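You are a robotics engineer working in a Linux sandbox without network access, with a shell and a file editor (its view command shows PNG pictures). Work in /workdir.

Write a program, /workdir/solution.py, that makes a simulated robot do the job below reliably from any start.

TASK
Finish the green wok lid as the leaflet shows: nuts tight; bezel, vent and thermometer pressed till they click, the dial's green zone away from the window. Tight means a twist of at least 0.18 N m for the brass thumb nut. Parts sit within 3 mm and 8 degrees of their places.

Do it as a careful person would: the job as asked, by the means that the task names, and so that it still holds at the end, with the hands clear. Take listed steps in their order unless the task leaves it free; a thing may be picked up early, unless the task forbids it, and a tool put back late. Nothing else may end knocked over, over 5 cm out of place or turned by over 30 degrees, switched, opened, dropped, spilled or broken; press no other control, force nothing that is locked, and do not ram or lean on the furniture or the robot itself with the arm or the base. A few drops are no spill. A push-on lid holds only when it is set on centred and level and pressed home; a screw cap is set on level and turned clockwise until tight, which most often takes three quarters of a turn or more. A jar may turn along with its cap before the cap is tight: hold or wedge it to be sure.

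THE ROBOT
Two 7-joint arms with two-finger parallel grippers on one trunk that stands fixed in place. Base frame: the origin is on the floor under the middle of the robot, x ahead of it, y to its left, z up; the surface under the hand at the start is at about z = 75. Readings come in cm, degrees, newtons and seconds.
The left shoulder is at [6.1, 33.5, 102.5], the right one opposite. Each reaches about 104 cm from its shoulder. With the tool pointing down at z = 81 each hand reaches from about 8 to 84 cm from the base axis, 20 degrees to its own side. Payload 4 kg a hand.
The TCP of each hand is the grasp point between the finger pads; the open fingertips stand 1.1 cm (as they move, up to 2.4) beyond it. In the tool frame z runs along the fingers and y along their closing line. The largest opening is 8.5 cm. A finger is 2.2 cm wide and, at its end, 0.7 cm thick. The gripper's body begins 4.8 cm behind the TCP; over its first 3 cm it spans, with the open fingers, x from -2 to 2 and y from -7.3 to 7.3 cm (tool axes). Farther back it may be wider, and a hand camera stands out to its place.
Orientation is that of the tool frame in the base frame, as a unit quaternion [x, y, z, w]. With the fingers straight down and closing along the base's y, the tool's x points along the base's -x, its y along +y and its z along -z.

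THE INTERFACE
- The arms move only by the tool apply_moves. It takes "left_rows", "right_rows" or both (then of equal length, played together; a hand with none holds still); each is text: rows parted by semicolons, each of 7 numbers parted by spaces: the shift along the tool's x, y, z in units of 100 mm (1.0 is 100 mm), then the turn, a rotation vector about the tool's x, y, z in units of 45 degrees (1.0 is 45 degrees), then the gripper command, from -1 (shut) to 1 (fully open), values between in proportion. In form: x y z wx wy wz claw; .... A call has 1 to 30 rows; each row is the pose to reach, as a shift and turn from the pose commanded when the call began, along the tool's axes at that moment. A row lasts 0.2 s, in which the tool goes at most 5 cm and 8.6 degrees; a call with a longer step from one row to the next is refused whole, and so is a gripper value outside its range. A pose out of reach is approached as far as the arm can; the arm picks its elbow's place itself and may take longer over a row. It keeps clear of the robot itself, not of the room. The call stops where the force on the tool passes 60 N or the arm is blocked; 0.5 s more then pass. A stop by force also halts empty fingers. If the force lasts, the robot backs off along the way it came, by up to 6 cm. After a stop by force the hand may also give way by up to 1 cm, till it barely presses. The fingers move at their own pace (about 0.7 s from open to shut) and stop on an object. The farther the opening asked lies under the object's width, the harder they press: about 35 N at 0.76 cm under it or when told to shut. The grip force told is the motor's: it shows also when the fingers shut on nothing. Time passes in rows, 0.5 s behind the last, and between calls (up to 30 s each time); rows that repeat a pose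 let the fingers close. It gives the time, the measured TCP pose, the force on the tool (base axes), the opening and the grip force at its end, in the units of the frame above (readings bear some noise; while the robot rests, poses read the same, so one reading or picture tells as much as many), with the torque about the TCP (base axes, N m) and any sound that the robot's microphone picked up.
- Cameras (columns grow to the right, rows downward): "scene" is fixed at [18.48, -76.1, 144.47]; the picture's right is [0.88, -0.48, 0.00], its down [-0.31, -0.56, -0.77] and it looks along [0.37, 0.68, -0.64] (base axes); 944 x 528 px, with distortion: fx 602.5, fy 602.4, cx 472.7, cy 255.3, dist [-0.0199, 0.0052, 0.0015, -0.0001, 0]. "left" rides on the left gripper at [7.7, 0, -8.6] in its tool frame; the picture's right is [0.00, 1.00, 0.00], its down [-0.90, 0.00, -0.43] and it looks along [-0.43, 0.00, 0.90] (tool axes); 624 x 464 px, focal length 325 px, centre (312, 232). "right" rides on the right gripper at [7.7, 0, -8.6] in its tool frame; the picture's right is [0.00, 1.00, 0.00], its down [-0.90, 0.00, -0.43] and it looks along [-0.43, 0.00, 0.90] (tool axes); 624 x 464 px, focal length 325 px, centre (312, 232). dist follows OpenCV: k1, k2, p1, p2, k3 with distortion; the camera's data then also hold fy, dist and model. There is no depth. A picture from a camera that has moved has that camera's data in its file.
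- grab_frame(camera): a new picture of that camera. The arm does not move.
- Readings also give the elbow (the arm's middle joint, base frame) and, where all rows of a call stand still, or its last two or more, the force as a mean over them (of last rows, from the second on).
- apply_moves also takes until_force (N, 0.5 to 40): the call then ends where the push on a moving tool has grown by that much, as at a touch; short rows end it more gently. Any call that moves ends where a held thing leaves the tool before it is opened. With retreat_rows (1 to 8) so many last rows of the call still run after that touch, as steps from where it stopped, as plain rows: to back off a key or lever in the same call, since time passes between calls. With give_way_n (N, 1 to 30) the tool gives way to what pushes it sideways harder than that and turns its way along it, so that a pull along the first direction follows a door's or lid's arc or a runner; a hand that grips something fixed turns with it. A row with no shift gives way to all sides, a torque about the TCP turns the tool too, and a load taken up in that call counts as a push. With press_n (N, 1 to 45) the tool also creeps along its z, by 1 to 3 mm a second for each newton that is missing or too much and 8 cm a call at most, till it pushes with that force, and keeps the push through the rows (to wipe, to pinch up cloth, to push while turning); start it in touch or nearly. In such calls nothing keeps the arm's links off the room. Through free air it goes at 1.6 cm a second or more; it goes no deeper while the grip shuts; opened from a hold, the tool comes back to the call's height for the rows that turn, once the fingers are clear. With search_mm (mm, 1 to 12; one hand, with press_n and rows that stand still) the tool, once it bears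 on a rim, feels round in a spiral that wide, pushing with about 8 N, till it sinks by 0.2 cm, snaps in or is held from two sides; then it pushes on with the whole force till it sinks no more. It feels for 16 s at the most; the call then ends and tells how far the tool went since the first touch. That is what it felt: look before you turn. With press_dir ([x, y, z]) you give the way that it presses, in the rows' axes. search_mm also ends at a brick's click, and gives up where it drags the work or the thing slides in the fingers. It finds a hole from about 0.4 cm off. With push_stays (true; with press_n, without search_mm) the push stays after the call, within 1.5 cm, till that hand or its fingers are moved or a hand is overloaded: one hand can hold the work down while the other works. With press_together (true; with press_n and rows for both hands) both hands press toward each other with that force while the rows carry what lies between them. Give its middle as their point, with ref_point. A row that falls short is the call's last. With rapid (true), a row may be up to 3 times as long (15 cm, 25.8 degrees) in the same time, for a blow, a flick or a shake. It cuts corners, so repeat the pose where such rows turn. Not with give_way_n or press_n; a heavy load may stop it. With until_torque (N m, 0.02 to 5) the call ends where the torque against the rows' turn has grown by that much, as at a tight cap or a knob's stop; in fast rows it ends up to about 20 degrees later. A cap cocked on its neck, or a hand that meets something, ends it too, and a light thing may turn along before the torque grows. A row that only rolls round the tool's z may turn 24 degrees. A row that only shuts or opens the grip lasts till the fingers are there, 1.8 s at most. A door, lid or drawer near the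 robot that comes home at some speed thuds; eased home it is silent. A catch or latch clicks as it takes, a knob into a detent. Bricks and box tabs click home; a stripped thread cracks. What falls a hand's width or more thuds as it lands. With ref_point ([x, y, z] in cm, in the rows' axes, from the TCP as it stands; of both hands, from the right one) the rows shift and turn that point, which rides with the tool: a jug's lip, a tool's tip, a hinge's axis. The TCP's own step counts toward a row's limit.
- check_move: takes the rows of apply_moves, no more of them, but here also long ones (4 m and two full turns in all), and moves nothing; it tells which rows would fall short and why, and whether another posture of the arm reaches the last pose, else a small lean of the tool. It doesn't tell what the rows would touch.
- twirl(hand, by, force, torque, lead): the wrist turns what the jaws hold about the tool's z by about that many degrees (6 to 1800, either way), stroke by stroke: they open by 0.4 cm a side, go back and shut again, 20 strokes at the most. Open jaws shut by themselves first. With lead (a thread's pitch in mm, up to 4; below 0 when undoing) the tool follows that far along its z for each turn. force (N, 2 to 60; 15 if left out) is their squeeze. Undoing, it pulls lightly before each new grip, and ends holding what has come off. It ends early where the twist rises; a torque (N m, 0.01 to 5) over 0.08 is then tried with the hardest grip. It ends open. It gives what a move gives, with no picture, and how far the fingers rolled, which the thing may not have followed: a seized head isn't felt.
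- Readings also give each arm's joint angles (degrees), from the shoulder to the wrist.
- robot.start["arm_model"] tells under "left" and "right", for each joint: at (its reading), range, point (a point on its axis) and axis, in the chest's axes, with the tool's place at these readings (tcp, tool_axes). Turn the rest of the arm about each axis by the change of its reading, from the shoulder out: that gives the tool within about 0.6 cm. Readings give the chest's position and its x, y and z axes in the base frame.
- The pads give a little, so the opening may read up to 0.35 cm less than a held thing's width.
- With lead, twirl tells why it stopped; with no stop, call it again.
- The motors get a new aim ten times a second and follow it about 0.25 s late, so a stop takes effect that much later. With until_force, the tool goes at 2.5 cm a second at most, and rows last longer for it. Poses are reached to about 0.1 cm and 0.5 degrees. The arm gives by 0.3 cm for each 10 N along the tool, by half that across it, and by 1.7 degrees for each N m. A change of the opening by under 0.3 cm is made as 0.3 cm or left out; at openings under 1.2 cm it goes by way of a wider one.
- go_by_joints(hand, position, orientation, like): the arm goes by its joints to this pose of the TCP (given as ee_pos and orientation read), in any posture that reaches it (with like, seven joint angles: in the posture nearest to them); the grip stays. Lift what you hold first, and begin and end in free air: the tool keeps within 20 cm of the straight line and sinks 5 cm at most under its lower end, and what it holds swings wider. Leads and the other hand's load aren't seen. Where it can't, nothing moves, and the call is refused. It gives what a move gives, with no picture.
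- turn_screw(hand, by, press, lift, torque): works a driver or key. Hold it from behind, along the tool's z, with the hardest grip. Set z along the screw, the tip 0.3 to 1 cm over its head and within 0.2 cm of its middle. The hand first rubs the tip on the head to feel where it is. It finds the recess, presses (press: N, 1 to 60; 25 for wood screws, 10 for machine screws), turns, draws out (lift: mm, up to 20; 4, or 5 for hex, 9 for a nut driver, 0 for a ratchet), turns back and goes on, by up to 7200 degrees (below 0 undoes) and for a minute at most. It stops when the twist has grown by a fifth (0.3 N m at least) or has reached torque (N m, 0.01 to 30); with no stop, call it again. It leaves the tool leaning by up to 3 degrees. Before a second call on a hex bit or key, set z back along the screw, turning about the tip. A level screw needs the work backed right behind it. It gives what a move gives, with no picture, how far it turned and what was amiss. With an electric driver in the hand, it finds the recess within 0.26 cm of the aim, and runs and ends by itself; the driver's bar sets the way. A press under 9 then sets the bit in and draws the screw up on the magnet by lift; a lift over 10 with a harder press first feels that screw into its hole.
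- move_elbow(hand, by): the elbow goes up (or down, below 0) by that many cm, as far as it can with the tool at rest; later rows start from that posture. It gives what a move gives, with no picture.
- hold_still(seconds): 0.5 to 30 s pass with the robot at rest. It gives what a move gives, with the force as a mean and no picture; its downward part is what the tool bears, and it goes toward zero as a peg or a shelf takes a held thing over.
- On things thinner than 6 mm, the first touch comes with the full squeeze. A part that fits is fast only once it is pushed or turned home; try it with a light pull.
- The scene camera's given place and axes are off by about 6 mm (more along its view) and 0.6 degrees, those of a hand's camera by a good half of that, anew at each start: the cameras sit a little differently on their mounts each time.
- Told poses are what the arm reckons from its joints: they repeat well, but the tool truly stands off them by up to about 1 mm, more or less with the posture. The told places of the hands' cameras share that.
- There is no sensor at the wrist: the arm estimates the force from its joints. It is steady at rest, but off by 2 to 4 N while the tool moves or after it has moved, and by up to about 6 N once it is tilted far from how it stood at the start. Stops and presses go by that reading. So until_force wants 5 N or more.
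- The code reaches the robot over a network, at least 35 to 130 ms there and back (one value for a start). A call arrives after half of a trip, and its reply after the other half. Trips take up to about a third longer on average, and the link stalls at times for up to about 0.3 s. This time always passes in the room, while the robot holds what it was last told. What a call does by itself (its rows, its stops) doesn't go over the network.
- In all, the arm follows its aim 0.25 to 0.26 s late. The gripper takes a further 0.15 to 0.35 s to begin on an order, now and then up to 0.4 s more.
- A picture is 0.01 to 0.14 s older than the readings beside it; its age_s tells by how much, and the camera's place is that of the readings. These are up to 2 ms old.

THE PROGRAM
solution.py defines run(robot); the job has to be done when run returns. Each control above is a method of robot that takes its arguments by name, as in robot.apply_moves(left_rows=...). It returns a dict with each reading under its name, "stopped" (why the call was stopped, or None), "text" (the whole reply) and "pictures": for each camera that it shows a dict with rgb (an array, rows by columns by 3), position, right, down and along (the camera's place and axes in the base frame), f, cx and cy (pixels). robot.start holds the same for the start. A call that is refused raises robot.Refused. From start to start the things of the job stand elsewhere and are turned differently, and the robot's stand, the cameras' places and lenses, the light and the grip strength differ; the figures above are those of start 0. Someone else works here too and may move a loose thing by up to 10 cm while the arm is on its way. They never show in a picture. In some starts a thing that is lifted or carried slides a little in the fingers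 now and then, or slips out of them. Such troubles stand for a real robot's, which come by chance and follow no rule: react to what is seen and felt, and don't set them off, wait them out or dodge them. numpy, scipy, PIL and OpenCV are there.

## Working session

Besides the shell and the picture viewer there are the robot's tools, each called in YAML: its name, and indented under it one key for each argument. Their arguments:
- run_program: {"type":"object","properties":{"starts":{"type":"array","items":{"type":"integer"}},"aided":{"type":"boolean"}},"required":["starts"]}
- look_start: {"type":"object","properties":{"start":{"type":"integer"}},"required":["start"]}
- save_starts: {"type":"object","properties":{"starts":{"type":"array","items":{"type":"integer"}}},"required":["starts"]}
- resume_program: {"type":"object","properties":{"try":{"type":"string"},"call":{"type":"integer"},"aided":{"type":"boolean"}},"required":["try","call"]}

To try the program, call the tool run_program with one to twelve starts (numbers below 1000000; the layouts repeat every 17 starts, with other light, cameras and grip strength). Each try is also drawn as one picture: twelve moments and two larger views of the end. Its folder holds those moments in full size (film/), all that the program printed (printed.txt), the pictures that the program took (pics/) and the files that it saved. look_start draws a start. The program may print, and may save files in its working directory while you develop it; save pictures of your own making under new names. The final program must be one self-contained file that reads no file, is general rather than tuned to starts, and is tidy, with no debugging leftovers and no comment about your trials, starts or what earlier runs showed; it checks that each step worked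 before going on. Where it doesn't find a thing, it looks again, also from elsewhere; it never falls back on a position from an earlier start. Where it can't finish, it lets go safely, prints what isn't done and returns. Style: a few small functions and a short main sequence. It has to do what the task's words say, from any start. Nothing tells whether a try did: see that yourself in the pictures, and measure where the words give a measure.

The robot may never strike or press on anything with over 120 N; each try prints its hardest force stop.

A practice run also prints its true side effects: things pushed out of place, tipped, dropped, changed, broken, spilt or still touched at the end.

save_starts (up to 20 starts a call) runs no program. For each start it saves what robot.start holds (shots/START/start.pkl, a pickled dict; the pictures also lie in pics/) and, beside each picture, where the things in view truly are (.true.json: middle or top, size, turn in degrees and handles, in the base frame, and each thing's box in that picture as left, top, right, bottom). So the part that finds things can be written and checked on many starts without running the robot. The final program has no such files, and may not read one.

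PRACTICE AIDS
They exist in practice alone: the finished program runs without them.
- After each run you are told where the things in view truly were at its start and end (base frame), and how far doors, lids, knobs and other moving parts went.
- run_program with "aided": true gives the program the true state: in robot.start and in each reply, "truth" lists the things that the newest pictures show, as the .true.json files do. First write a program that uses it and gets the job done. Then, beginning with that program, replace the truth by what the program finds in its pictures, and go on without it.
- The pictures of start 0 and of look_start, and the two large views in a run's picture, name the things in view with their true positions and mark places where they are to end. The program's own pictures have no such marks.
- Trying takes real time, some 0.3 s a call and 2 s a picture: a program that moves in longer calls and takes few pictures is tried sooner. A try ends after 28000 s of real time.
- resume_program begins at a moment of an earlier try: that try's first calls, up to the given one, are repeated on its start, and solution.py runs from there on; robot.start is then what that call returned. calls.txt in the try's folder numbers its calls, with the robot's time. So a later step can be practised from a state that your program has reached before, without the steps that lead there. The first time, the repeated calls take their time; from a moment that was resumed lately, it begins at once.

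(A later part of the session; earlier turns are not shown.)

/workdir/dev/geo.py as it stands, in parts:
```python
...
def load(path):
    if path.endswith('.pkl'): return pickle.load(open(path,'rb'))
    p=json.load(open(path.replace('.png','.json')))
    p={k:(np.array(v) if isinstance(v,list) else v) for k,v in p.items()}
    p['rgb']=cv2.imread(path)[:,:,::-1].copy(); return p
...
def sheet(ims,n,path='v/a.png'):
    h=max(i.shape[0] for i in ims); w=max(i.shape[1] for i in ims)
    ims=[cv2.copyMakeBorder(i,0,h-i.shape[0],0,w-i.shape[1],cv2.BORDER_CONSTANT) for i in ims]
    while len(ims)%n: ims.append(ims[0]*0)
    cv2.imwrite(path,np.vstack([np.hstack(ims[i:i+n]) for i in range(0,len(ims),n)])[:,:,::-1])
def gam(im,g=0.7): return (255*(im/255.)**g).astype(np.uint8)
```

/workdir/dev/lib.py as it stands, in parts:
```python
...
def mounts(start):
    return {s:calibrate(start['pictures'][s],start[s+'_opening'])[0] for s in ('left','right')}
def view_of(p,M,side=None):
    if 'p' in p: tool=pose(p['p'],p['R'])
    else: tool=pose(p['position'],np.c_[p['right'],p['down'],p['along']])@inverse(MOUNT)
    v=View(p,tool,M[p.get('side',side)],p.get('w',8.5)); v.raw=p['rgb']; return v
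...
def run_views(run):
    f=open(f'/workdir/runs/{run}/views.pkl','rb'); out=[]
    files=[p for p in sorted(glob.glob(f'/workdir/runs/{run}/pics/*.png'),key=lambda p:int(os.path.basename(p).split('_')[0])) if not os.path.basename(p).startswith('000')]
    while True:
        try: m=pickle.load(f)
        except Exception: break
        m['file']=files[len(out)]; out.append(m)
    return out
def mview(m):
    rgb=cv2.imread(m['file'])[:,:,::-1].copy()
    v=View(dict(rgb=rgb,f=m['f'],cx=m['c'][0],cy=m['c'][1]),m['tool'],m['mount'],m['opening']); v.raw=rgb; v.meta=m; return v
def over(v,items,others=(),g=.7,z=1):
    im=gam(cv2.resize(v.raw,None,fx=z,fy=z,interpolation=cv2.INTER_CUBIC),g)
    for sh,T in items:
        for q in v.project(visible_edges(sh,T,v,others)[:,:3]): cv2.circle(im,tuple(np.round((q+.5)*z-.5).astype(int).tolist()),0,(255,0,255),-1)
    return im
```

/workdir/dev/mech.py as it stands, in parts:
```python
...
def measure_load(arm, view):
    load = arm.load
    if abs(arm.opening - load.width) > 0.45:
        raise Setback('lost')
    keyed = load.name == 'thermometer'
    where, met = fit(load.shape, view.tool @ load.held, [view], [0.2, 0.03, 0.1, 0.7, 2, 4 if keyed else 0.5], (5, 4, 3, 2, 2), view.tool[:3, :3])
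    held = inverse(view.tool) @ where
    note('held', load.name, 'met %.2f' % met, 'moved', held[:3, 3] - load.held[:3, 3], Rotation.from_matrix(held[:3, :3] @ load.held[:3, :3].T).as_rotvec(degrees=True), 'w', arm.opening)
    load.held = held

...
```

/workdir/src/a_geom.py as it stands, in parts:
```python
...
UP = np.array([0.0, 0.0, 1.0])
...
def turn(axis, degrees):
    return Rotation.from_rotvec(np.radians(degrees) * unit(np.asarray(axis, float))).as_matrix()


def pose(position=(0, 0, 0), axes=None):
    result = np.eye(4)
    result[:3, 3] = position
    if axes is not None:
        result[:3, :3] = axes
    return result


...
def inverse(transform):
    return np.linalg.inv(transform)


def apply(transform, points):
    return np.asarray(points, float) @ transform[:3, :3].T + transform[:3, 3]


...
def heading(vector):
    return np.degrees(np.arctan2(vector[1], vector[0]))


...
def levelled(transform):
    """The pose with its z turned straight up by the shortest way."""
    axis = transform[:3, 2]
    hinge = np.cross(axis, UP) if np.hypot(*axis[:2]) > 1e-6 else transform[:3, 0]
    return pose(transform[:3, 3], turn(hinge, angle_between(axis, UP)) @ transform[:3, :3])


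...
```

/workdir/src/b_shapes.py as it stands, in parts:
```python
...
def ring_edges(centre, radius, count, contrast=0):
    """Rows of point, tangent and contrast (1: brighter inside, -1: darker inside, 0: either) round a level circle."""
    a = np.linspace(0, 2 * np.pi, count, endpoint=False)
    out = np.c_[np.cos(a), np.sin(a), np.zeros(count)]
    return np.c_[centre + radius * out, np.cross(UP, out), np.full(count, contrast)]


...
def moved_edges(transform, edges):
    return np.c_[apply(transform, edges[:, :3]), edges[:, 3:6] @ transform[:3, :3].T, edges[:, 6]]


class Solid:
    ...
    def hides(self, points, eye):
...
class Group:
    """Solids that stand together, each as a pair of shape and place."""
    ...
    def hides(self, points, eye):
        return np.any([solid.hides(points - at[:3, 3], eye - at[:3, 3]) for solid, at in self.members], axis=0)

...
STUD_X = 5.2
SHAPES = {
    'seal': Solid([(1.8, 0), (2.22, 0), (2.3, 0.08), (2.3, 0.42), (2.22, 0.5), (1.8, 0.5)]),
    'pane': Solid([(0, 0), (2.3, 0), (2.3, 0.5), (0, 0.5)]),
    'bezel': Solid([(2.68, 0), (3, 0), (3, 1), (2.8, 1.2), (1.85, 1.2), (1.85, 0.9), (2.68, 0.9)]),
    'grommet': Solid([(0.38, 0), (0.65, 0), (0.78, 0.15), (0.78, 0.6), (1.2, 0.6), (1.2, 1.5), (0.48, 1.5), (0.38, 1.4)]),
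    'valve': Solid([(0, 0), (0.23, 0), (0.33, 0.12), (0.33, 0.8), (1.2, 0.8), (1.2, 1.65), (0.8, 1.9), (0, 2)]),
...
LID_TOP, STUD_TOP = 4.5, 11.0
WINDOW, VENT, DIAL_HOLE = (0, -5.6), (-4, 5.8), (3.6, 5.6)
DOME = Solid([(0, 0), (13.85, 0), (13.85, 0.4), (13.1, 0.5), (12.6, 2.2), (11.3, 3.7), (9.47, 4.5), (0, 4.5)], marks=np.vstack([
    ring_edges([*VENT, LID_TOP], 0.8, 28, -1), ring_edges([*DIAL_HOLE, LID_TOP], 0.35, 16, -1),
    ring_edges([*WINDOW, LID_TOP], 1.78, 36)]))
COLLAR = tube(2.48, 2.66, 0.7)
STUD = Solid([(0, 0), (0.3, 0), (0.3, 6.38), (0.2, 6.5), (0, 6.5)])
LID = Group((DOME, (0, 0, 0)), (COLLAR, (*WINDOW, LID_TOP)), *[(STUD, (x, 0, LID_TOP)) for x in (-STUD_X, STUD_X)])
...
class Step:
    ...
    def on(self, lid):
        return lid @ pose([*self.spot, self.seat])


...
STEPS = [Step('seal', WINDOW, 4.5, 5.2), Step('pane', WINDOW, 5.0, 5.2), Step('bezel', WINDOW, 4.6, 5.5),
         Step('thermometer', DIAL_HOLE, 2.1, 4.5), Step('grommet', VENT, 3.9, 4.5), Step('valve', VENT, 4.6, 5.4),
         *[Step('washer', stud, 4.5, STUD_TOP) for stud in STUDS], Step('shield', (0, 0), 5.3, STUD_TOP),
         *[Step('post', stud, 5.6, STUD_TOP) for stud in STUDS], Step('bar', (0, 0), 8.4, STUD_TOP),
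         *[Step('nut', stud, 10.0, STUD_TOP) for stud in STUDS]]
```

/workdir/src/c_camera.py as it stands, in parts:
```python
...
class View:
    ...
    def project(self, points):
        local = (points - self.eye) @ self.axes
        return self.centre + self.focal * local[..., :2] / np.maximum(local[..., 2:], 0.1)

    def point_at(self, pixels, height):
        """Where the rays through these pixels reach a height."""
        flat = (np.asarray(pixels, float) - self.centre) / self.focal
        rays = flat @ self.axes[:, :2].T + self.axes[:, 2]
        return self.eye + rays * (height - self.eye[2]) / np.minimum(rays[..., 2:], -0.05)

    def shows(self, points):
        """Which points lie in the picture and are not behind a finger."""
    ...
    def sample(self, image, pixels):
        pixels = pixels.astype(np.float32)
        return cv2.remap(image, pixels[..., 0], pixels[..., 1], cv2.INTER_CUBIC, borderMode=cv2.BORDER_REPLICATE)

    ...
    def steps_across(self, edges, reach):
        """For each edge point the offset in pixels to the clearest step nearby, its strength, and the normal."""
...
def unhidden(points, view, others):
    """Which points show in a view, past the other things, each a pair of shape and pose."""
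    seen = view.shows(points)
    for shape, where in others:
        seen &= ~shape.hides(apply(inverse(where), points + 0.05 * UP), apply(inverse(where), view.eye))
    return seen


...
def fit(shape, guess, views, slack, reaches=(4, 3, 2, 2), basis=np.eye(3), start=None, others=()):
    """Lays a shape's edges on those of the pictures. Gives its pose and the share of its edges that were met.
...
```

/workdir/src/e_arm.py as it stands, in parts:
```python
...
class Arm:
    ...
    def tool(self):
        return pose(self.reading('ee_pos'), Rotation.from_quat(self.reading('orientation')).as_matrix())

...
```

```bash
cd /workdir && grep -E "lid met|check met|look" runs/008_start11/log.txt | sed -E "s/\[\{.*//" | tr '\n' ' ' | sed 's/  #[0-9]* look/\n/g' | grep -E "lid met" | cut -c1-120
cat > /tmp/s2.py <<'E'
exec(open('dev/lib.py').read())
V=run_views('008_start11')
ims=[]
for i in (8,22):
    v=mview(V[i]); l=[t for t in V[i]['truth'] if t['name']=='green wok lid'][0]; print(l['centre'],l['yaw'])
    lid=pose([62.45,-7.48,74.94],turn(UP,-88.9))
    ims+= [gam(cv2.resize(v.raw,None,fx=1.5,fy=1.5,interpolation=cv2.INTER_CUBIC)),over(v,[(LID,lid)],z=1.5)]
sheet(ims,2)
E
python3 /tmp/s2.py
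```

```text
 left v4 lid met 0.72 [62.47 -7.47 74.93] ax[ 0.12 -0.23] h-88.9 
 left v8 lid met 0.70 [62.43 -7.48 74.94] ax[ 0.12 -0.29] h-88.9 
 left v12 lid met 0.59 [62.49 -7.49 74.97] ax[ 0.02 -0.1 ] h-88.9 
 right v15 lid met 0.53 [62.65 -7.54 75.3 ] ax[-0.21 -0.09] h-88.5 
 left v18 lid met 0.42 [62.6  -7.47 75.15] ax[-0.42 -0.22] h-89.1 
 right v22 lid met 0.38 [62.76 -7.5  75.29] ax[-0.41 -0.01] h-88.8 
 left v25 lid met 0.50 [62.73 -7.46 75.14] ax[-0.59 -0.33] h-88.7 
 right v29 lid met 0.41 [62.91 -7.54 75.32] ax[-0.65  0.03] h-89.2 
 right v33 lid met 0.42 [62.92 -7.51 75.28] ax[-0.23  0.14] h-89.2 
 right v39 lid met 0.34 [62.78 -7.7  75.29] ax[-0.46  0.18] h-89.5 
 right v43 lid met 0.41 [62.78 -7.8  75.28] ax[-0.64  0.26] h-90.3 
 left v47 lid met 0.28 [62.68 -7.8  75.18] ax[-0.05  0.3 ] h-90.3 
 right v51 lid met 0.37 [62.8  -7.76 75.32] ax[-0.17  0.28] h-89.1 
[62.5, -7.5, 80.5] -89.0
[62.6, -7.6, 80.5] -89.0
```

View /workdir/v/a.png

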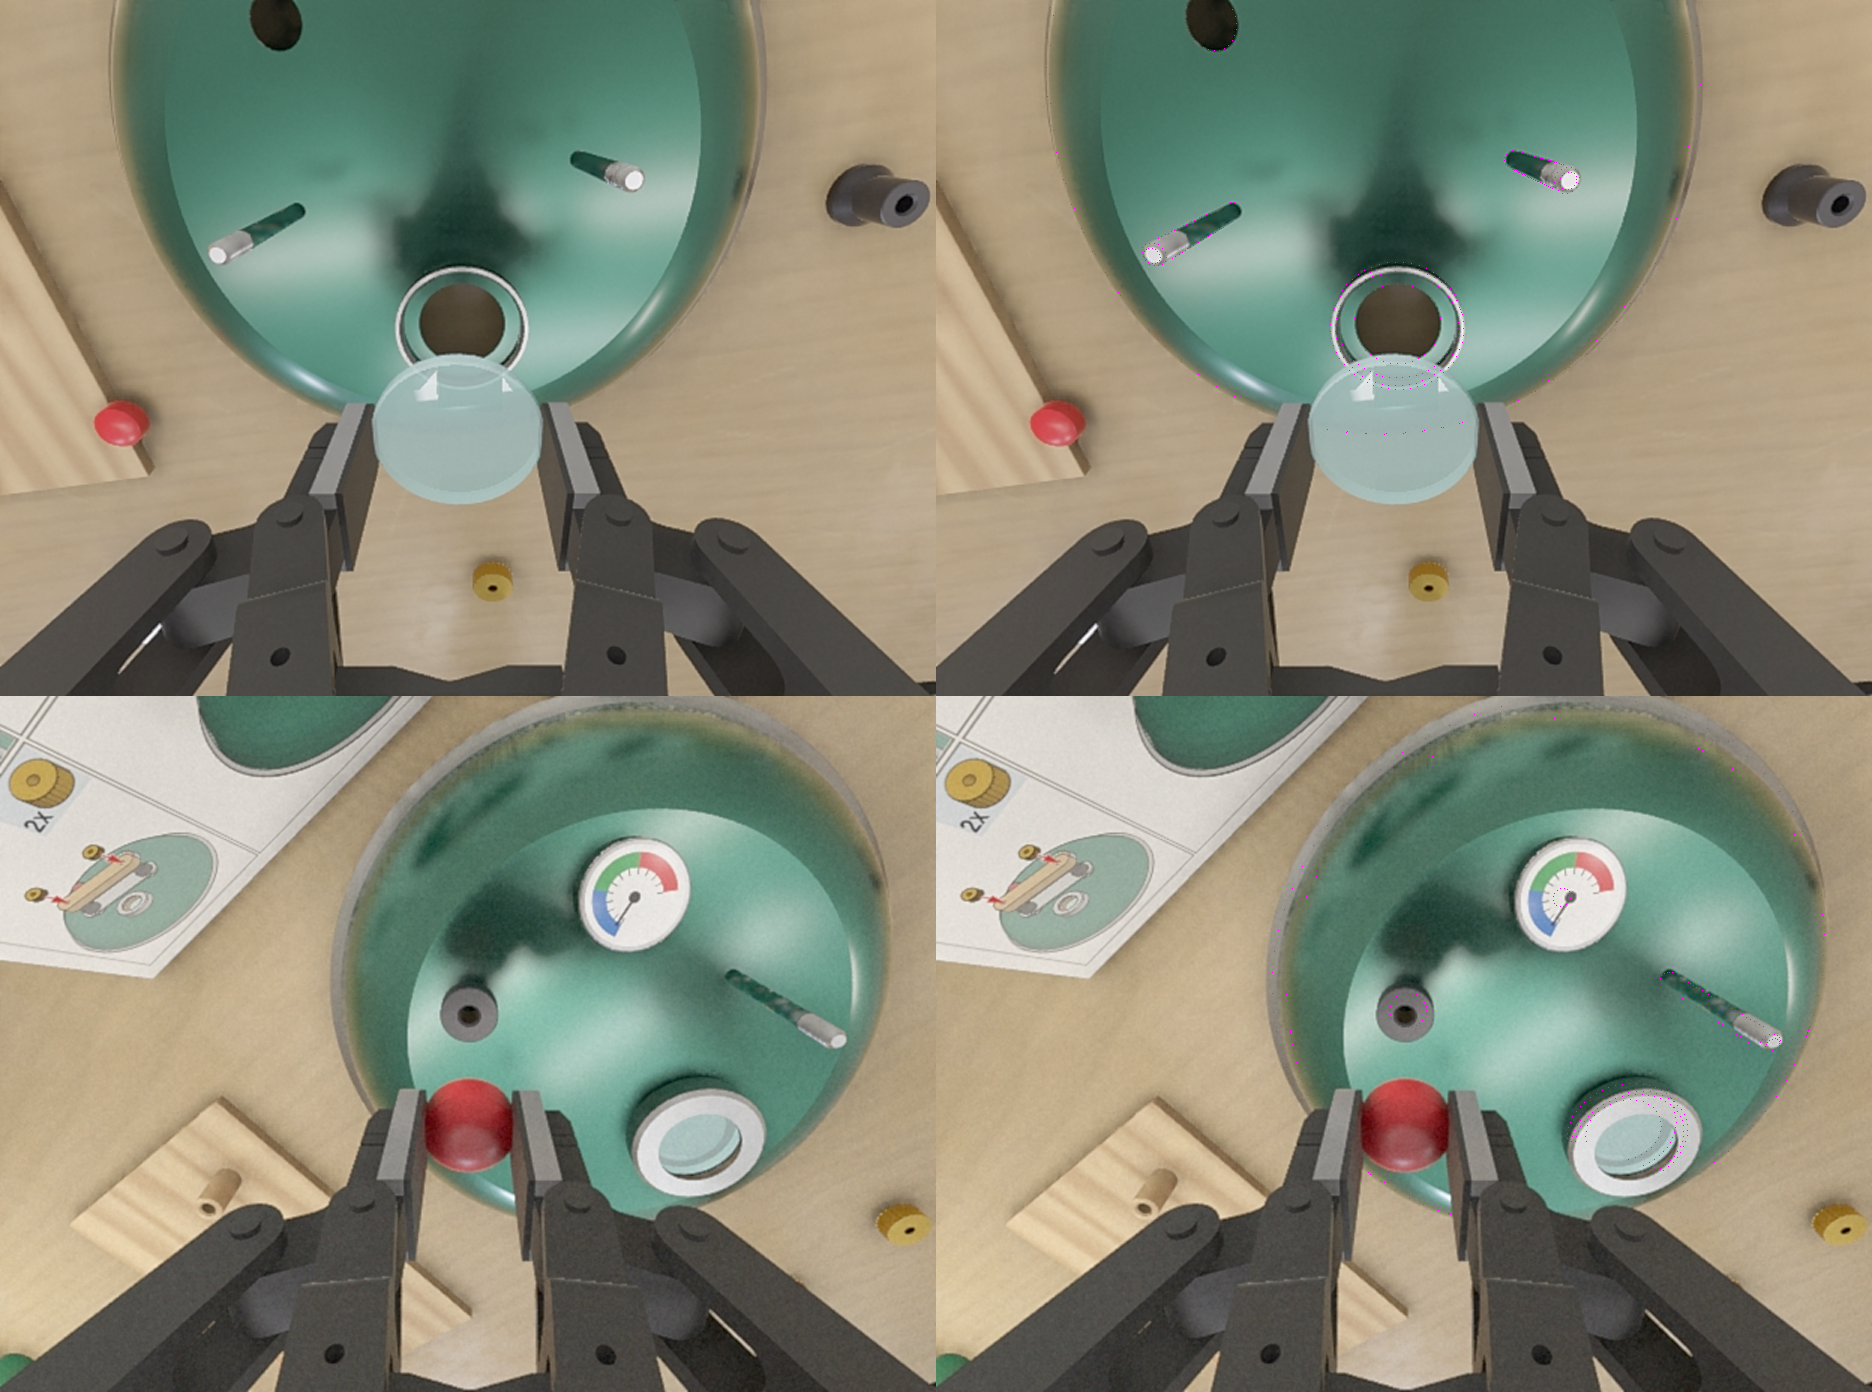

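```bash
cd /workdir && cat > /tmp/s3.py <<'E'
exec(open('dev/lib.py').read())
V=run_views('008_start11')
class Marks(Solid):
    def edges(self, eye): return self.marks
def mk(rc=9.47, studs=True):
    D=Marks(DOME.profile, marks=np.vstack([DOME.marks, ring_edges([0,0,4.5],rc,90)]))
    return Group((D,(0,0,0)),(COLLAR,(*WINDOW,LID_TOP)),*[(STUD,(x,0,LID_TOP)) for x in (-STUD_X,STUD_X)])
idx=[4,8,12,15,18,22,25,29,33,39,43,47,51]
steps=[0,1,2,3,4,5,6,7,8,10,11,12,13]
L=mk()
lid=pose([62.45,-7.48,75],turn(UP,-88.9))
for i,k in zip(idx,steps):
    v=mview(V[i]); l=[t for t in V[i]['truth'] if t['name']=='green wok lid'][0]
    done=[s for j,s in enumerate(STEPS[:k]) if j not in (0,1,9)]
    others=[(SHAPES[s.name],s.on(lid)) for s in done]+[(SHAPES[V[i]['load'][0]],v.tool@V[i]['load'][1])]
    lid,met=fit(L,levelled(lid),[v],[.3,.3,.3,1,1,1],(6,4,3,2,2),others=others)
    # radial residual of crease
    e=moved_edges(lid,ring_edges([0,0,4.5],9.47,180)); e=e[unhidden(e[:,:3],v,others)]
    o,s,n=v.steps_across(e,3)
    res=[]
    for x in (-5.2,5.2):
        e=moved_edges(lid,ring_edges([x,0,11],.21,24,1)); 
        if not unhidden(e[:,:3],v,others).all(): res.append(None); continue
        o2,s2,n2=v.steps_across(e,3); A=np.c_[n2,np.ones(len(o2))]; res.append(np.linalg.lstsq(A,o2,rcond=None)[0].round(1))
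    print(i,V[i]['side'][0],'met %.2f'%met,lid[:3,3].round(2),(lid[:2,2]*57.3).round(2),'%.1f'%heading(lid[:3,0]),l['centre'][:2],l['yaw'],'crease %.2f %.2f n%d'%(np.median(o[s>8]),np.std(o[s>8]),(s>8).sum()),res)
E
python3 /tmp/s3.py
```

```text
4 l met 0.72 [62.47 -7.48 74.94] [ 0.11 -0.15] -88.9 [62.5, -7.5] -89.0 crease -0.53 0.42 n99 [array([0.5, 0.1, 0.1]), array([-0.2,  0.2,  0.2])]
8 l met 0.70 [62.44 -7.5  74.96] [ 0.13 -0.12] -88.9 [62.5, -7.5] -89.0 crease -0.54 0.26 n86 [array([0.5, 0. , 0.2]), array([-0.2,  0.2,  0.1])]
12 l met 0.58 [62.5  -7.5  74.97] [-0.03 -0.04] -88.9 [62.5, -7.5] -89.0 crease -0.44 0.55 n59 [array([ 0.3,  0.1, -0.2]), array([-1.2, -0.5, -0.9])]
15 r met 0.77 [62.55 -7.49 75.15] [ 0.03 -0.13] -88.6 [62.5, -7.5] -89.0 crease -0.28 0.78 n128 [None, None]
18 l met 0.72 [62.53 -7.46 74.98] [ 0.22 -0.08] -88.8 [62.5, -7.5] -89.0 crease -0.06 0.26 n118 [None, array([-0.3,  0.2,  0.1])]
22 r met 0.67 [62.71 -7.53 75.16] [0.22 0.21] -89.1 [62.6, -7.6] -89.0 crease -0.04 0.46 n111 [None, array([ 0.1, -0.1,  0.1])]
25 l met 0.63 [62.72 -7.48 75.  ] [ 0.11 -0.11] -89.6 [62.8, -7.5] -89.0 crease -0.18 0.33 n87 [array([ 0.1, -0.1,  0.1]), array([-0.9, -0.3,  0.2])]
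29 r met 0.63 [62.84 -7.57 75.11] [-0.13 -0.11] -89.8 [62.8, -7.5] -89.0 crease -0.12 0.58 n89 [array([-0.1, -0.2,  0.1]), None]
33 r met 0.61 [62.86 -7.52 75.17] [0.03 0.14] -89.3 [62.8, -7.5] -89.0 crease -0.03 0.90 n80 [array([-0.2, -0. , -0. ]), None]
39 r met 0.56 [62.65 -7.7  75.25] [-0.58  0.68] -89.3 [62.6, -7.7] -89.0 crease -0.03 0.80 n85 [None, None]
43 r met 0.63 [62.74 -7.88 75.15] [-0.08  0.08] -88.4 [62.6, -7.9] -89.0 crease 0.01 0.52 n80 [array([-0.1, -0.1,  0.2]), None]
47 l met 0.46 [62.64 -7.86 75.03] [ 0.44 -0.19] -88.6 [62.6, -7.9] -89.0 crease -0.10 0.86 n63 [array([ 1.7, -1. ,  0.4]), array([-0.4, -0.7, -0.3])]
51 r met 0.36 [62.6  -7.52 74.85] [ 0.52 -1.06] -88.4 [62.7, -7.6] -90.0 crease 0.09 1.29 n75 [None, array([-0.2, -0.1, -2. ])]
```

```bash
cd /workdir && cat runs/008_start11/printed.txt | head -20; ./lg 008_start11 75 190 170 | grep -vE "left=1 \[|right=1 \[|look|=2 \[" | cut -c1-190 | head -70; ./lg 008_start11 355 373 330
```

```text
setback bezel the left arm did not get through: it fell short
setback thermometer the right arm did not get through: it fell short
setback valve the right arm did not get through: it fell short
setback post lost
held bezel met 0.71 moved [ 0. -0. -0.] [ 0.04 -0.12 0. ] w 5.84
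lid met 0.59 [62.49 -7.49 74.97] ax[ 0.02 -0.1 ] h-88.9
 #58 t94 left=3 [56.54 -7.06 83.91] F [ 0. -1. -1.] Tz -0.06 w5.84/26 | 
 #61 t97 left=5 until_force=7 [56.45 -7.1 81.81] F [-1. 0. 1.] Tz 0.00 w5.84/25 | 
after lower: left -0.02 lateral [-0.05 0.03]
 #62 t98 left=5 press_n=10 [56.45 -7.1 81.79] F [-4. 3. 10.] Tz 0.00 w5.84/26 | 
after press: left -0.04
 #63 t100 left=5 press_n=18 [56.51 -7.17 81.59] F [-5. 5. 17.] Tz -0.08 w5.84/26 | 
after press: left -0.24
 #64 t102 left=5 press_n=26 [56.51 -7.18 81.57] F [-8. 7. 26.] Tz -0.05 w5.84/26 | 
after press: left -0.26
 #66 t105 left=3 [56.54 -7.14 83.63] F [-1. -2. -1.] Tz -0.11 w7.08/0 | 
SETBACK the left arm did not get through: it fell short
 #68 t108 left=5 [56.47 -7.15 91.64] F [-1. -1. -1.] Tz -0.12 w5.96/0 | 
===== thermometer right cost 0.1 drop 0.00 held [0. 0. 4.9] ax[0. 0.] h100.0 model [59.93 52.15 56.23 23.16] [67.22 60.65 71.06 8.55]
 #69 t112 left=19 [43.96 53.62 95.87] F [-0. -1. -2.] Tz -0.06 w5.96/0 | 
 #70 t118 right=21 [40.63 14.77 84.48] F [-0. -0. 0.] Tz -0.10 w5.04/0 | 
part met 0.73 [-0.04 0.08 -0.01]
 #76 t123 right=6 until_force=7 [40.34 14.76 79.88] F [ 0. -1. 1.] Tz -0.10 w4.99/0 | 
 #78 t126 right=3 [40.38 14.75 83.9 ] F [-0. 0. -1.] Tz -0.18 w3.91/32 | 
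held thermometer met 0.71 moved [ 0.05 -0.01 -0.07] [ 0.18 -0.37 -0.11] w 3.91
 #80 t130 right=15 [ 68.18 -11.03 91.55] F [-2. 2. 1.] Tz -0.12 w3.91/32 | 
held thermometer met 0.72 moved [ 0.01 0. -0.03] [ 0.02 -0.12 0.08] w 3.91
lid met 0.53 [62.65 -7.54 75.3 ] ax[-0.21 -0.09] h-88.5
 #82 t131 right=3 [ 68.28 -10.98 85.93] F [-0. 0. -0.] Tz -0.19 w3.91/32 | 
 #86 t136 right=9 until_force=7 [ 68.26 -10.95 83.68] F [-1. 0. 3.] Tz -0.15 w3.91/32 | stopped in row 7 TOUCH stopped in row 7 (right hand): the force on the tool change
after lower: left 1.40 lateral [-0.03 0.03]
 #87 t137 right=5 press_n=10 [ 68.29 -10.95 83.53] F [-4. -0. 8.] Tz -0.13 w3.91/32 | 
after press: left 1.25
 #88 t139 right=5 press_n=18 [ 68.3 -10.96 82.77] F [-4. -2. 15.] Tz -0.03 w3.91/32 | 
after press: left 0.49
 #89 t140 right=5 press_n=26 [ 68.28 -10.96 82.13] F [-10. -3. 22.] Tz -0.02 w3.91/32 | heard: snap
after press: left -0.15
 #91 t144 right=3 [ 68.38 -11.05 84.94] F [-0. -0. -1.] Tz -0.25 w4.99/0 | 
SETBACK the right arm did not get through: it fell short
 #93 t147 right=5 [ 68.32 -10.98 92.86] F [-0. 0. -2.] Tz -0.10 w6.00/0 | 
===== grommet left cost 4.1 drop 0.00 held [-0.53 0. 3.27] ax[9.95 0. ] h-99.9 model [69.8 69.12 64. 5.92] [67.93 61.85 62.71 8.97]
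 #94 t152 right=16 [ 43.83 -53.57 96. ] F [-0. 1. 0.] Tz -0.19 w6.00/0 | 
 #95 t156 left=15 [80.58 29.75 82.85] F [ 1. 1. -2.] Tz -0.19 w3.36/0 | 
part met 0.59 [ 0.01 -0.04 -0.02]
 #101 t161 left=6 until_force=7 [80.62 29.8 78.25] F [-0. -1. -0.] Tz 0.09 w3.36/0 | 
 #103 t164 left=3 [80.68 29.86 82.3 ] F [ 0. 0. -1.] Tz -0.10 w2.37/32 | 
held grommet met 0.53 moved [-0.08 -0.01 0.05] [-0.01 -0.46 -0. ] w 2.37
 #105 t168 left=14 [68.25 -3.44 90.33] F [ 0. 0. -1.] Tz -0.10 w2.28/30 | 
held grommet met 0.53 moved [-0.01 0. 0.03] [0.12 0.51 0.01] w 2.28
lid met 0.42 [62.6 -7.47 75.15] ax[-0.42 -0.22] h-89.1
 #107 t169 left=4 [68.3 -3.4 84.27] F [-0. -1. -0.] Tz -0.18 w2.28/31 | 
 #109 t172 left=4 until_force=7 [68.31 -3.37 82.66] F [ 0. -1. -1.] Tz -0.11 w2.28/31 | stopped in row 4 TOUCH stopped in row 4 (left hand): the force on the tool changed
after lower: left 0.20 lateral [-0. 0.01]
 #110 t173 left=5 press_n=10 [68.32 -3.37 82.68] F [-5. 2. 10.] Tz -0.10 w2.28/31 | 
after press: left 0.22
 #111 t175 left=5 press_n=18 [68.31 -3.37 82.63] F [-8. 4. 18.] Tz -0.09 w2.28/31 | 
after press: left 0.17
 #112 t176 left=5 press_n=26 [68.38 -3.47 82.05] F [ 0. -0. -2.] Tz -0.10 w2.28/31 | stopped in row 3 (left hand): the force on the tool passed its limit at 60 N (the rea
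after press: left -0.41
 #114 t178 left=3 [68.35 -3.47 86.04] F [-1. -0. -1.] Tz -0.07 w3.40/0 | 
check met 0.67 [-3.92 5.86 3.79] ax[-0.36 0.44] h150.6 true [68.4, -3.5, 79.8] 69.0 0
===== valve right cost 0.4 drop 0.00 held [-0. 0. 3.31] ax[0. 0.] h50.0 model [65.39 60.89 64.15 63.67] [70.15 65.56 78.84 64.7 ]
 #116 t183 left=20 [43.93 53.54 96.05] F [ 0. -1. -1.] Tz -0.20 w3.40/0 | 
 #117 t188 right=20 [52.62 11.58 82.8 ] F [ 1. -1. 1.] Tz -0.11 w3.40/0 | 
part met 0.71 [-0.04 0.1 -0.05]
 #120 t191 right=6 until_force=7 [52.68 11.56 78.27] F [ 0. -0. 3.] Tz -0.06 w3.40/0 | 
 #122 t194 right=3 [52.68 11.6 82.25] F [ 1. 1. -1.] Tz -0.25 w2.37/32 | 
held valve met 0.57 moved [-0.08 -0. 0.06] [ 0.01 0.3 -0. ] w 2.37
 #124 t197 right=11 [68.28 -3.45 90.39] F [1. 1. 2.] Tz -0.05 w2.37/32 | 
held valve met 0.55 moved [-0.04 0. 0.01] [ 0.01 -0.89 0. ] w 2.37
lid met 0.38 [62.76 -7.5 75.29] ax[-0.41 -0.01] h-88.8
 #126 t199 right=3 [68.51 -3.39 85.42] F [ 1. -1. 1.] Tz -0.02 w2.37/32 | 
 #129 t202 right=4 until_force=7 [68.47 -3.41 83.23] F [-2. 0. 3.] Tz 0.07 w2.37/33 | 
after lower: left -0.16 lateral [-0.06 0.05]
held nut met 0.61 moved [-0.01 -0. 0.03] [ 0.18 0.13 -0. ] w 2.55
lid met 0.28 [62.68 -7.8 75.18] ax[-0.05 0.3 ] h-90.3
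 #256 t411 left=1 [62.67 -2.57 90.16] F [ 0. -0. -1.] Tz -0.05 w2.55/33 | 
 #257 t412 left=1 [62.68 -2.64 89.46] F [ 0. -0. -0.] Tz 0.10 w2.55/32 | 
 #258 t413 left=1 [62.72 -2.58 89.46] F [ 1. -0. -2.] Tz -0.09 w2.55/32 | 
 #259 t414 left=5 until_force=7 [62.68 -2.57 88.81] F [ 0. -1. 1.] Tz -0.12 w2.55/32 | stopped in row 5 TOUCH 
after lower: left 0.80 lateral [-0.01 0.01]
 #260 t473 twirl hand=left by=720 force=15 torque=0.25 lead=1.0 [62.52 -2.59 88.68] F [ 0. -1. -0.] Tz -0.08 w3.89/0 | 
after twirl: left 0.67
 #261 t533 twirl hand=left by=720 force=15 torque=0.25 lead=1.0 [62.55 -2.53 88.51] F [ 0. -1. -1.] Tz 0.06 w3.80/0 | 
after twirl: left 0.50
 #262 t591 twirl hand=left by=720 force=15 torque=0.25 lead=1.0 [62.54 -2.44 88.44] F [ 0. -1. 0.] Tz -0.17 w3.80/0 | 
after twirl: left 0.43
 #263 t629 twirl hand=left by=720 force=15 torque=0.25 lead=1.0 [62.55 -2.45 88.44] F [ 0. -1. -1.] Tz -0.07 w3.80/0 | the twist at the wrist rose to the torque asked for 
after twirl: left 0.43
 #264 t630 left=1 [62.55 -2.45 88.44] F [ 0. -1. -1.] Tz -0.07 w3.47/0 | 
 #265 t632 left=3 [62.56 -2.43 92.45] F [ 0. -1. -2.] Tz -0.06 w3.47/0 | 
 #266 look left v48
check met 0.76 [-5.34 -0.11 9.75] ax[-0.25 -0.04] h140.3 true [39.2, -14.7, 75.7] 44.0 0
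```

```bash
cd /workdir && cat >> dev/lib.py <<'E'
NAMES={'orange window seal':'seal','window pane':'pane','heat shield':'shield','beech lid bar':'bar','white heat washer':'washer','black lid post':'post','window bezel':'bezel','black vent grommet':'grommet','red steam valve':'valve','lid thermometer':'thermometer','brass thumb nut':'nut'}
def true_pose(t):
    n=NAMES[t['name']]; R=turn(UP,t['yaw'])@turn([1,0,0],t['tilt'] if t['tilt']>170 else 0)
    return n,pose(np.array(t['centre'])-R@[0,0,SHAPES[n].height/2],R)
def dataset(s,pat='*'):
    d=f'/workdir/runs/006_start{s}/'; M=mounts(load(d+'start.pkl')); out=[]
    for f in sorted(glob.glob(d+pat+'.pkl')):
        b=os.path.basename(f)[:-4]
        if b in('start','truth'): continue
        v=view_of(load(f),M); v.name=b; out.append(v)
    return out,load(d+'truth.pkl')
DS=(17,19,23,24,25,27,29,30)
E
cat > /tmp/s4.py <<'E'
exec(open('dev/lib.py').read())
import collections
stats=collections.defaultdict(list); tabs=[]
for s in DS:
    views,T=dataset(s)
    parts=[true_pose(t) for t in T if t['name'] in NAMES]
    for v in views:
        hsv=cv2.cvtColor(v.rgb/255,cv2.COLOR_RGB2HSV)
        w=(hsv[...,0]>22)&(hsv[...,0]<52)&(hsv[...,1]>.18)&(hsv[...,1]<.6)&(hsv[...,2]>.3)
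        tab=np.median(v.rgb[w],axis=0); tabs.append(np.r_[tab[1],tab[0]/tab[1],tab[2]/tab[1],w.mean()])
        N=v.rgb/tab
        for n,W in parts:
            if not v.name.startswith('survey') and not v.name.endswith(n): continue
            sh=SHAPES[n]; c=apply(W,[0,0,sh.height/2])
            if not v.shows(c[None]).all(): continue
            u=v.project(c); r=sh.span*1.3*v.focal/((c-v.eye)@v.axes[:,2])
            g=np.stack(np.meshgrid(np.linspace(-r,r,40),np.linspace(-r,r,40)),-1).reshape(-1,2)+u
            P=v.point_at(g,74.9); ok=v.shows(v.point_at(g,c[2]))
            ins=sh.hides(apply(inverse(W),P),apply(inverse(W),v.eye))
            core=cv2.erode(ins.reshape(40,40).astype(np.uint8),np.ones((3,3))).ravel()>0
            px=v.sample(N,g[None])[0]
            if (core&ok).sum()>20: stats[n].append(px[core&ok])
            out=cv2.dilate(ins.reshape(40,40).astype(np.uint8),np.ones((5,5))).ravel()==0
            if n in('nut','post','washer','bar') and (out&ok).sum()>20: stats['table'].append(px[out&ok])
        l=[t for t in T if t['name']=='green wok lid'][0]
        g=np.random.default_rng(0).uniform(-6.5,6.5,(300,2))+l['centre'][:2]; P=np.c_[g,np.full(300,79.5)]; P=P[v.shows(P)]
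        if len(P)>50: stats['lid'].append(v.sample(N,v.project(P)[None])[0])
tabs=np.array(tabs); print('table G, R/G, B/G, share',np.percentile(tabs,[0,5,50,95,100],axis=0))
pickle.dump(dict(stats),open('/tmp/stats.pkl','wb'))
im=np.full((700,1400,3),255,np.uint8)
cols=dict(table=(150,150,0),lid=(0,120,0),seal=(255,120,0),valve=(255,0,0),nut=(220,200,0),bar=(140,70,0),pane=(0,220,220),washer=(0,0,255),bezel=(255,0,255),shield=(120,0,200),post=(0,0,0),grommet=(90,90,90),thermometer=(255,160,200))
for n in cols:
    L=stats[n]; med=np.array([np.median(np.log(np.maximum(a,.02)),axis=0) for a in L])
    f=lambda l:np.c_[l[:,1],l[:,0]-l[:,1],l[:,2]-l[:,1]]
    al=f(np.log(np.maximum(np.vstack(L),.02)))
    print('%-12s'%n,len(L),'medians',np.percentile(f(med),[0,50,100],axis=0).T.round(2).tolist(),'px',np.percentile(al,[5,95],axis=0).T.round(2).tolist())
    for a in al[np.random.default_rng(0).integers(0,len(al),1500)]:
        cv2.circle(im,(int(300+a[1]*200),int(300-a[2]*250)),1,cols[n],-1); cv2.circle(im,(int(1100+a[0]*200),int(300-a[2]*250)),1,cols[n],-1)
sheet([im],1)
E
python3 /tmp/s4.py
```

```text
table G, R/G, B/G, share [[ 87.911   1.12    0.71    0.389]
 [102.351   1.128   0.731   0.488]
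 [133.716   1.163   0.767   0.683]
 [160.493   1.208   0.804   0.794]
 [176.16    1.227   0.814   0.841]]
table        295 medians [[-0.35, -0.1, 0.1], [-0.05, -0.0, 0.03], [-0.06, 0.01, 0.11]] px [[-0.34, 0.07], [-0.03, 0.03], [-0.04, 0.08]]
lid          56 medians [[-0.74, -0.27, 0.2], [-0.88, -0.77, -0.54], [0.03, 0.09, 0.19]] px [[-1.13, 0.28], [-0.88, -0.2], [0.0, 0.21]]
seal         41 medians [[-0.3, -0.07, 0.06], [0.29, 0.37, 0.45], [-0.6, -0.51, -0.32]] px [[-0.56, 0.03], [0.28, 0.51], [-0.72, -0.34]]
valve        41 medians [[-1.17, -0.97, -0.44], [0.63, 1.16, 1.26], [0.25, 0.3, 0.37]] px [[-1.36, -0.41], [0.6, 1.39], [0.07, 0.38]]
nut          87 medians [[-0.53, 0.13, 0.59], [-0.1, 0.06, 0.14], [-0.81, -0.57, -0.02]] px [[-0.72, 0.45], [-0.03, 0.28], [-1.28, -0.29]]
bar          38 medians [[0.06, 0.14, 0.31], [0.04, 0.08, 0.12], [-0.32, -0.16, 0.03]] px [[-0.25, 0.31], [0.02, 0.16], [-0.36, 0.05]]
pane         37 medians [[0.06, 0.15, 0.42], [-0.31, -0.26, -0.19], [0.18, 0.22, 0.27]] px [[0.06, 0.43], [-0.34, -0.2], [0.18, 0.27]]
washer       83 medians [[-0.05, 0.43, 0.53], [-0.16, -0.13, -0.11], [0.19, 0.23, 0.26]] px [[-0.1, 0.5], [-0.14, -0.09], [0.18, 0.25]]
bezel        36 medians [[-0.19, 0.22, 0.76], [-0.16, -0.14, -0.1], [0.22, 0.27, 0.32]] px [[-0.31, 0.59], [-0.16, 0.01], [0.02, 0.31]]
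shield       36 medians [[-0.02, 0.28, 0.64], [-0.15, -0.14, -0.12], [0.24, 0.27, 0.3]] px [[-0.05, 0.59], [-0.15, -0.12], [0.24, 0.3]]
post         87 medians [[-1.29, -1.13, -0.66], [-0.12, -0.04, 0.01], [0.08, 0.17, 0.3]] px [[-1.71, -0.43], [-0.13, 0.05], [0.0, 0.32]]
grommet      39 medians [[-1.32, -0.64, -0.28], [-0.13, -0.1, -0.01], [0.06, 0.26, 0.33]] px [[-1.86, -0.34], [-0.14, 0.08], [-0.04, 0.32]]
thermometer  37 medians [[-0.09, 0.4, 0.54], [-0.16, -0.13, -0.01], [0.04, 0.26, 0.3]] px [[-0.57, 0.57], [-0.79, 0.56], [-0.1, 0.56]]
```

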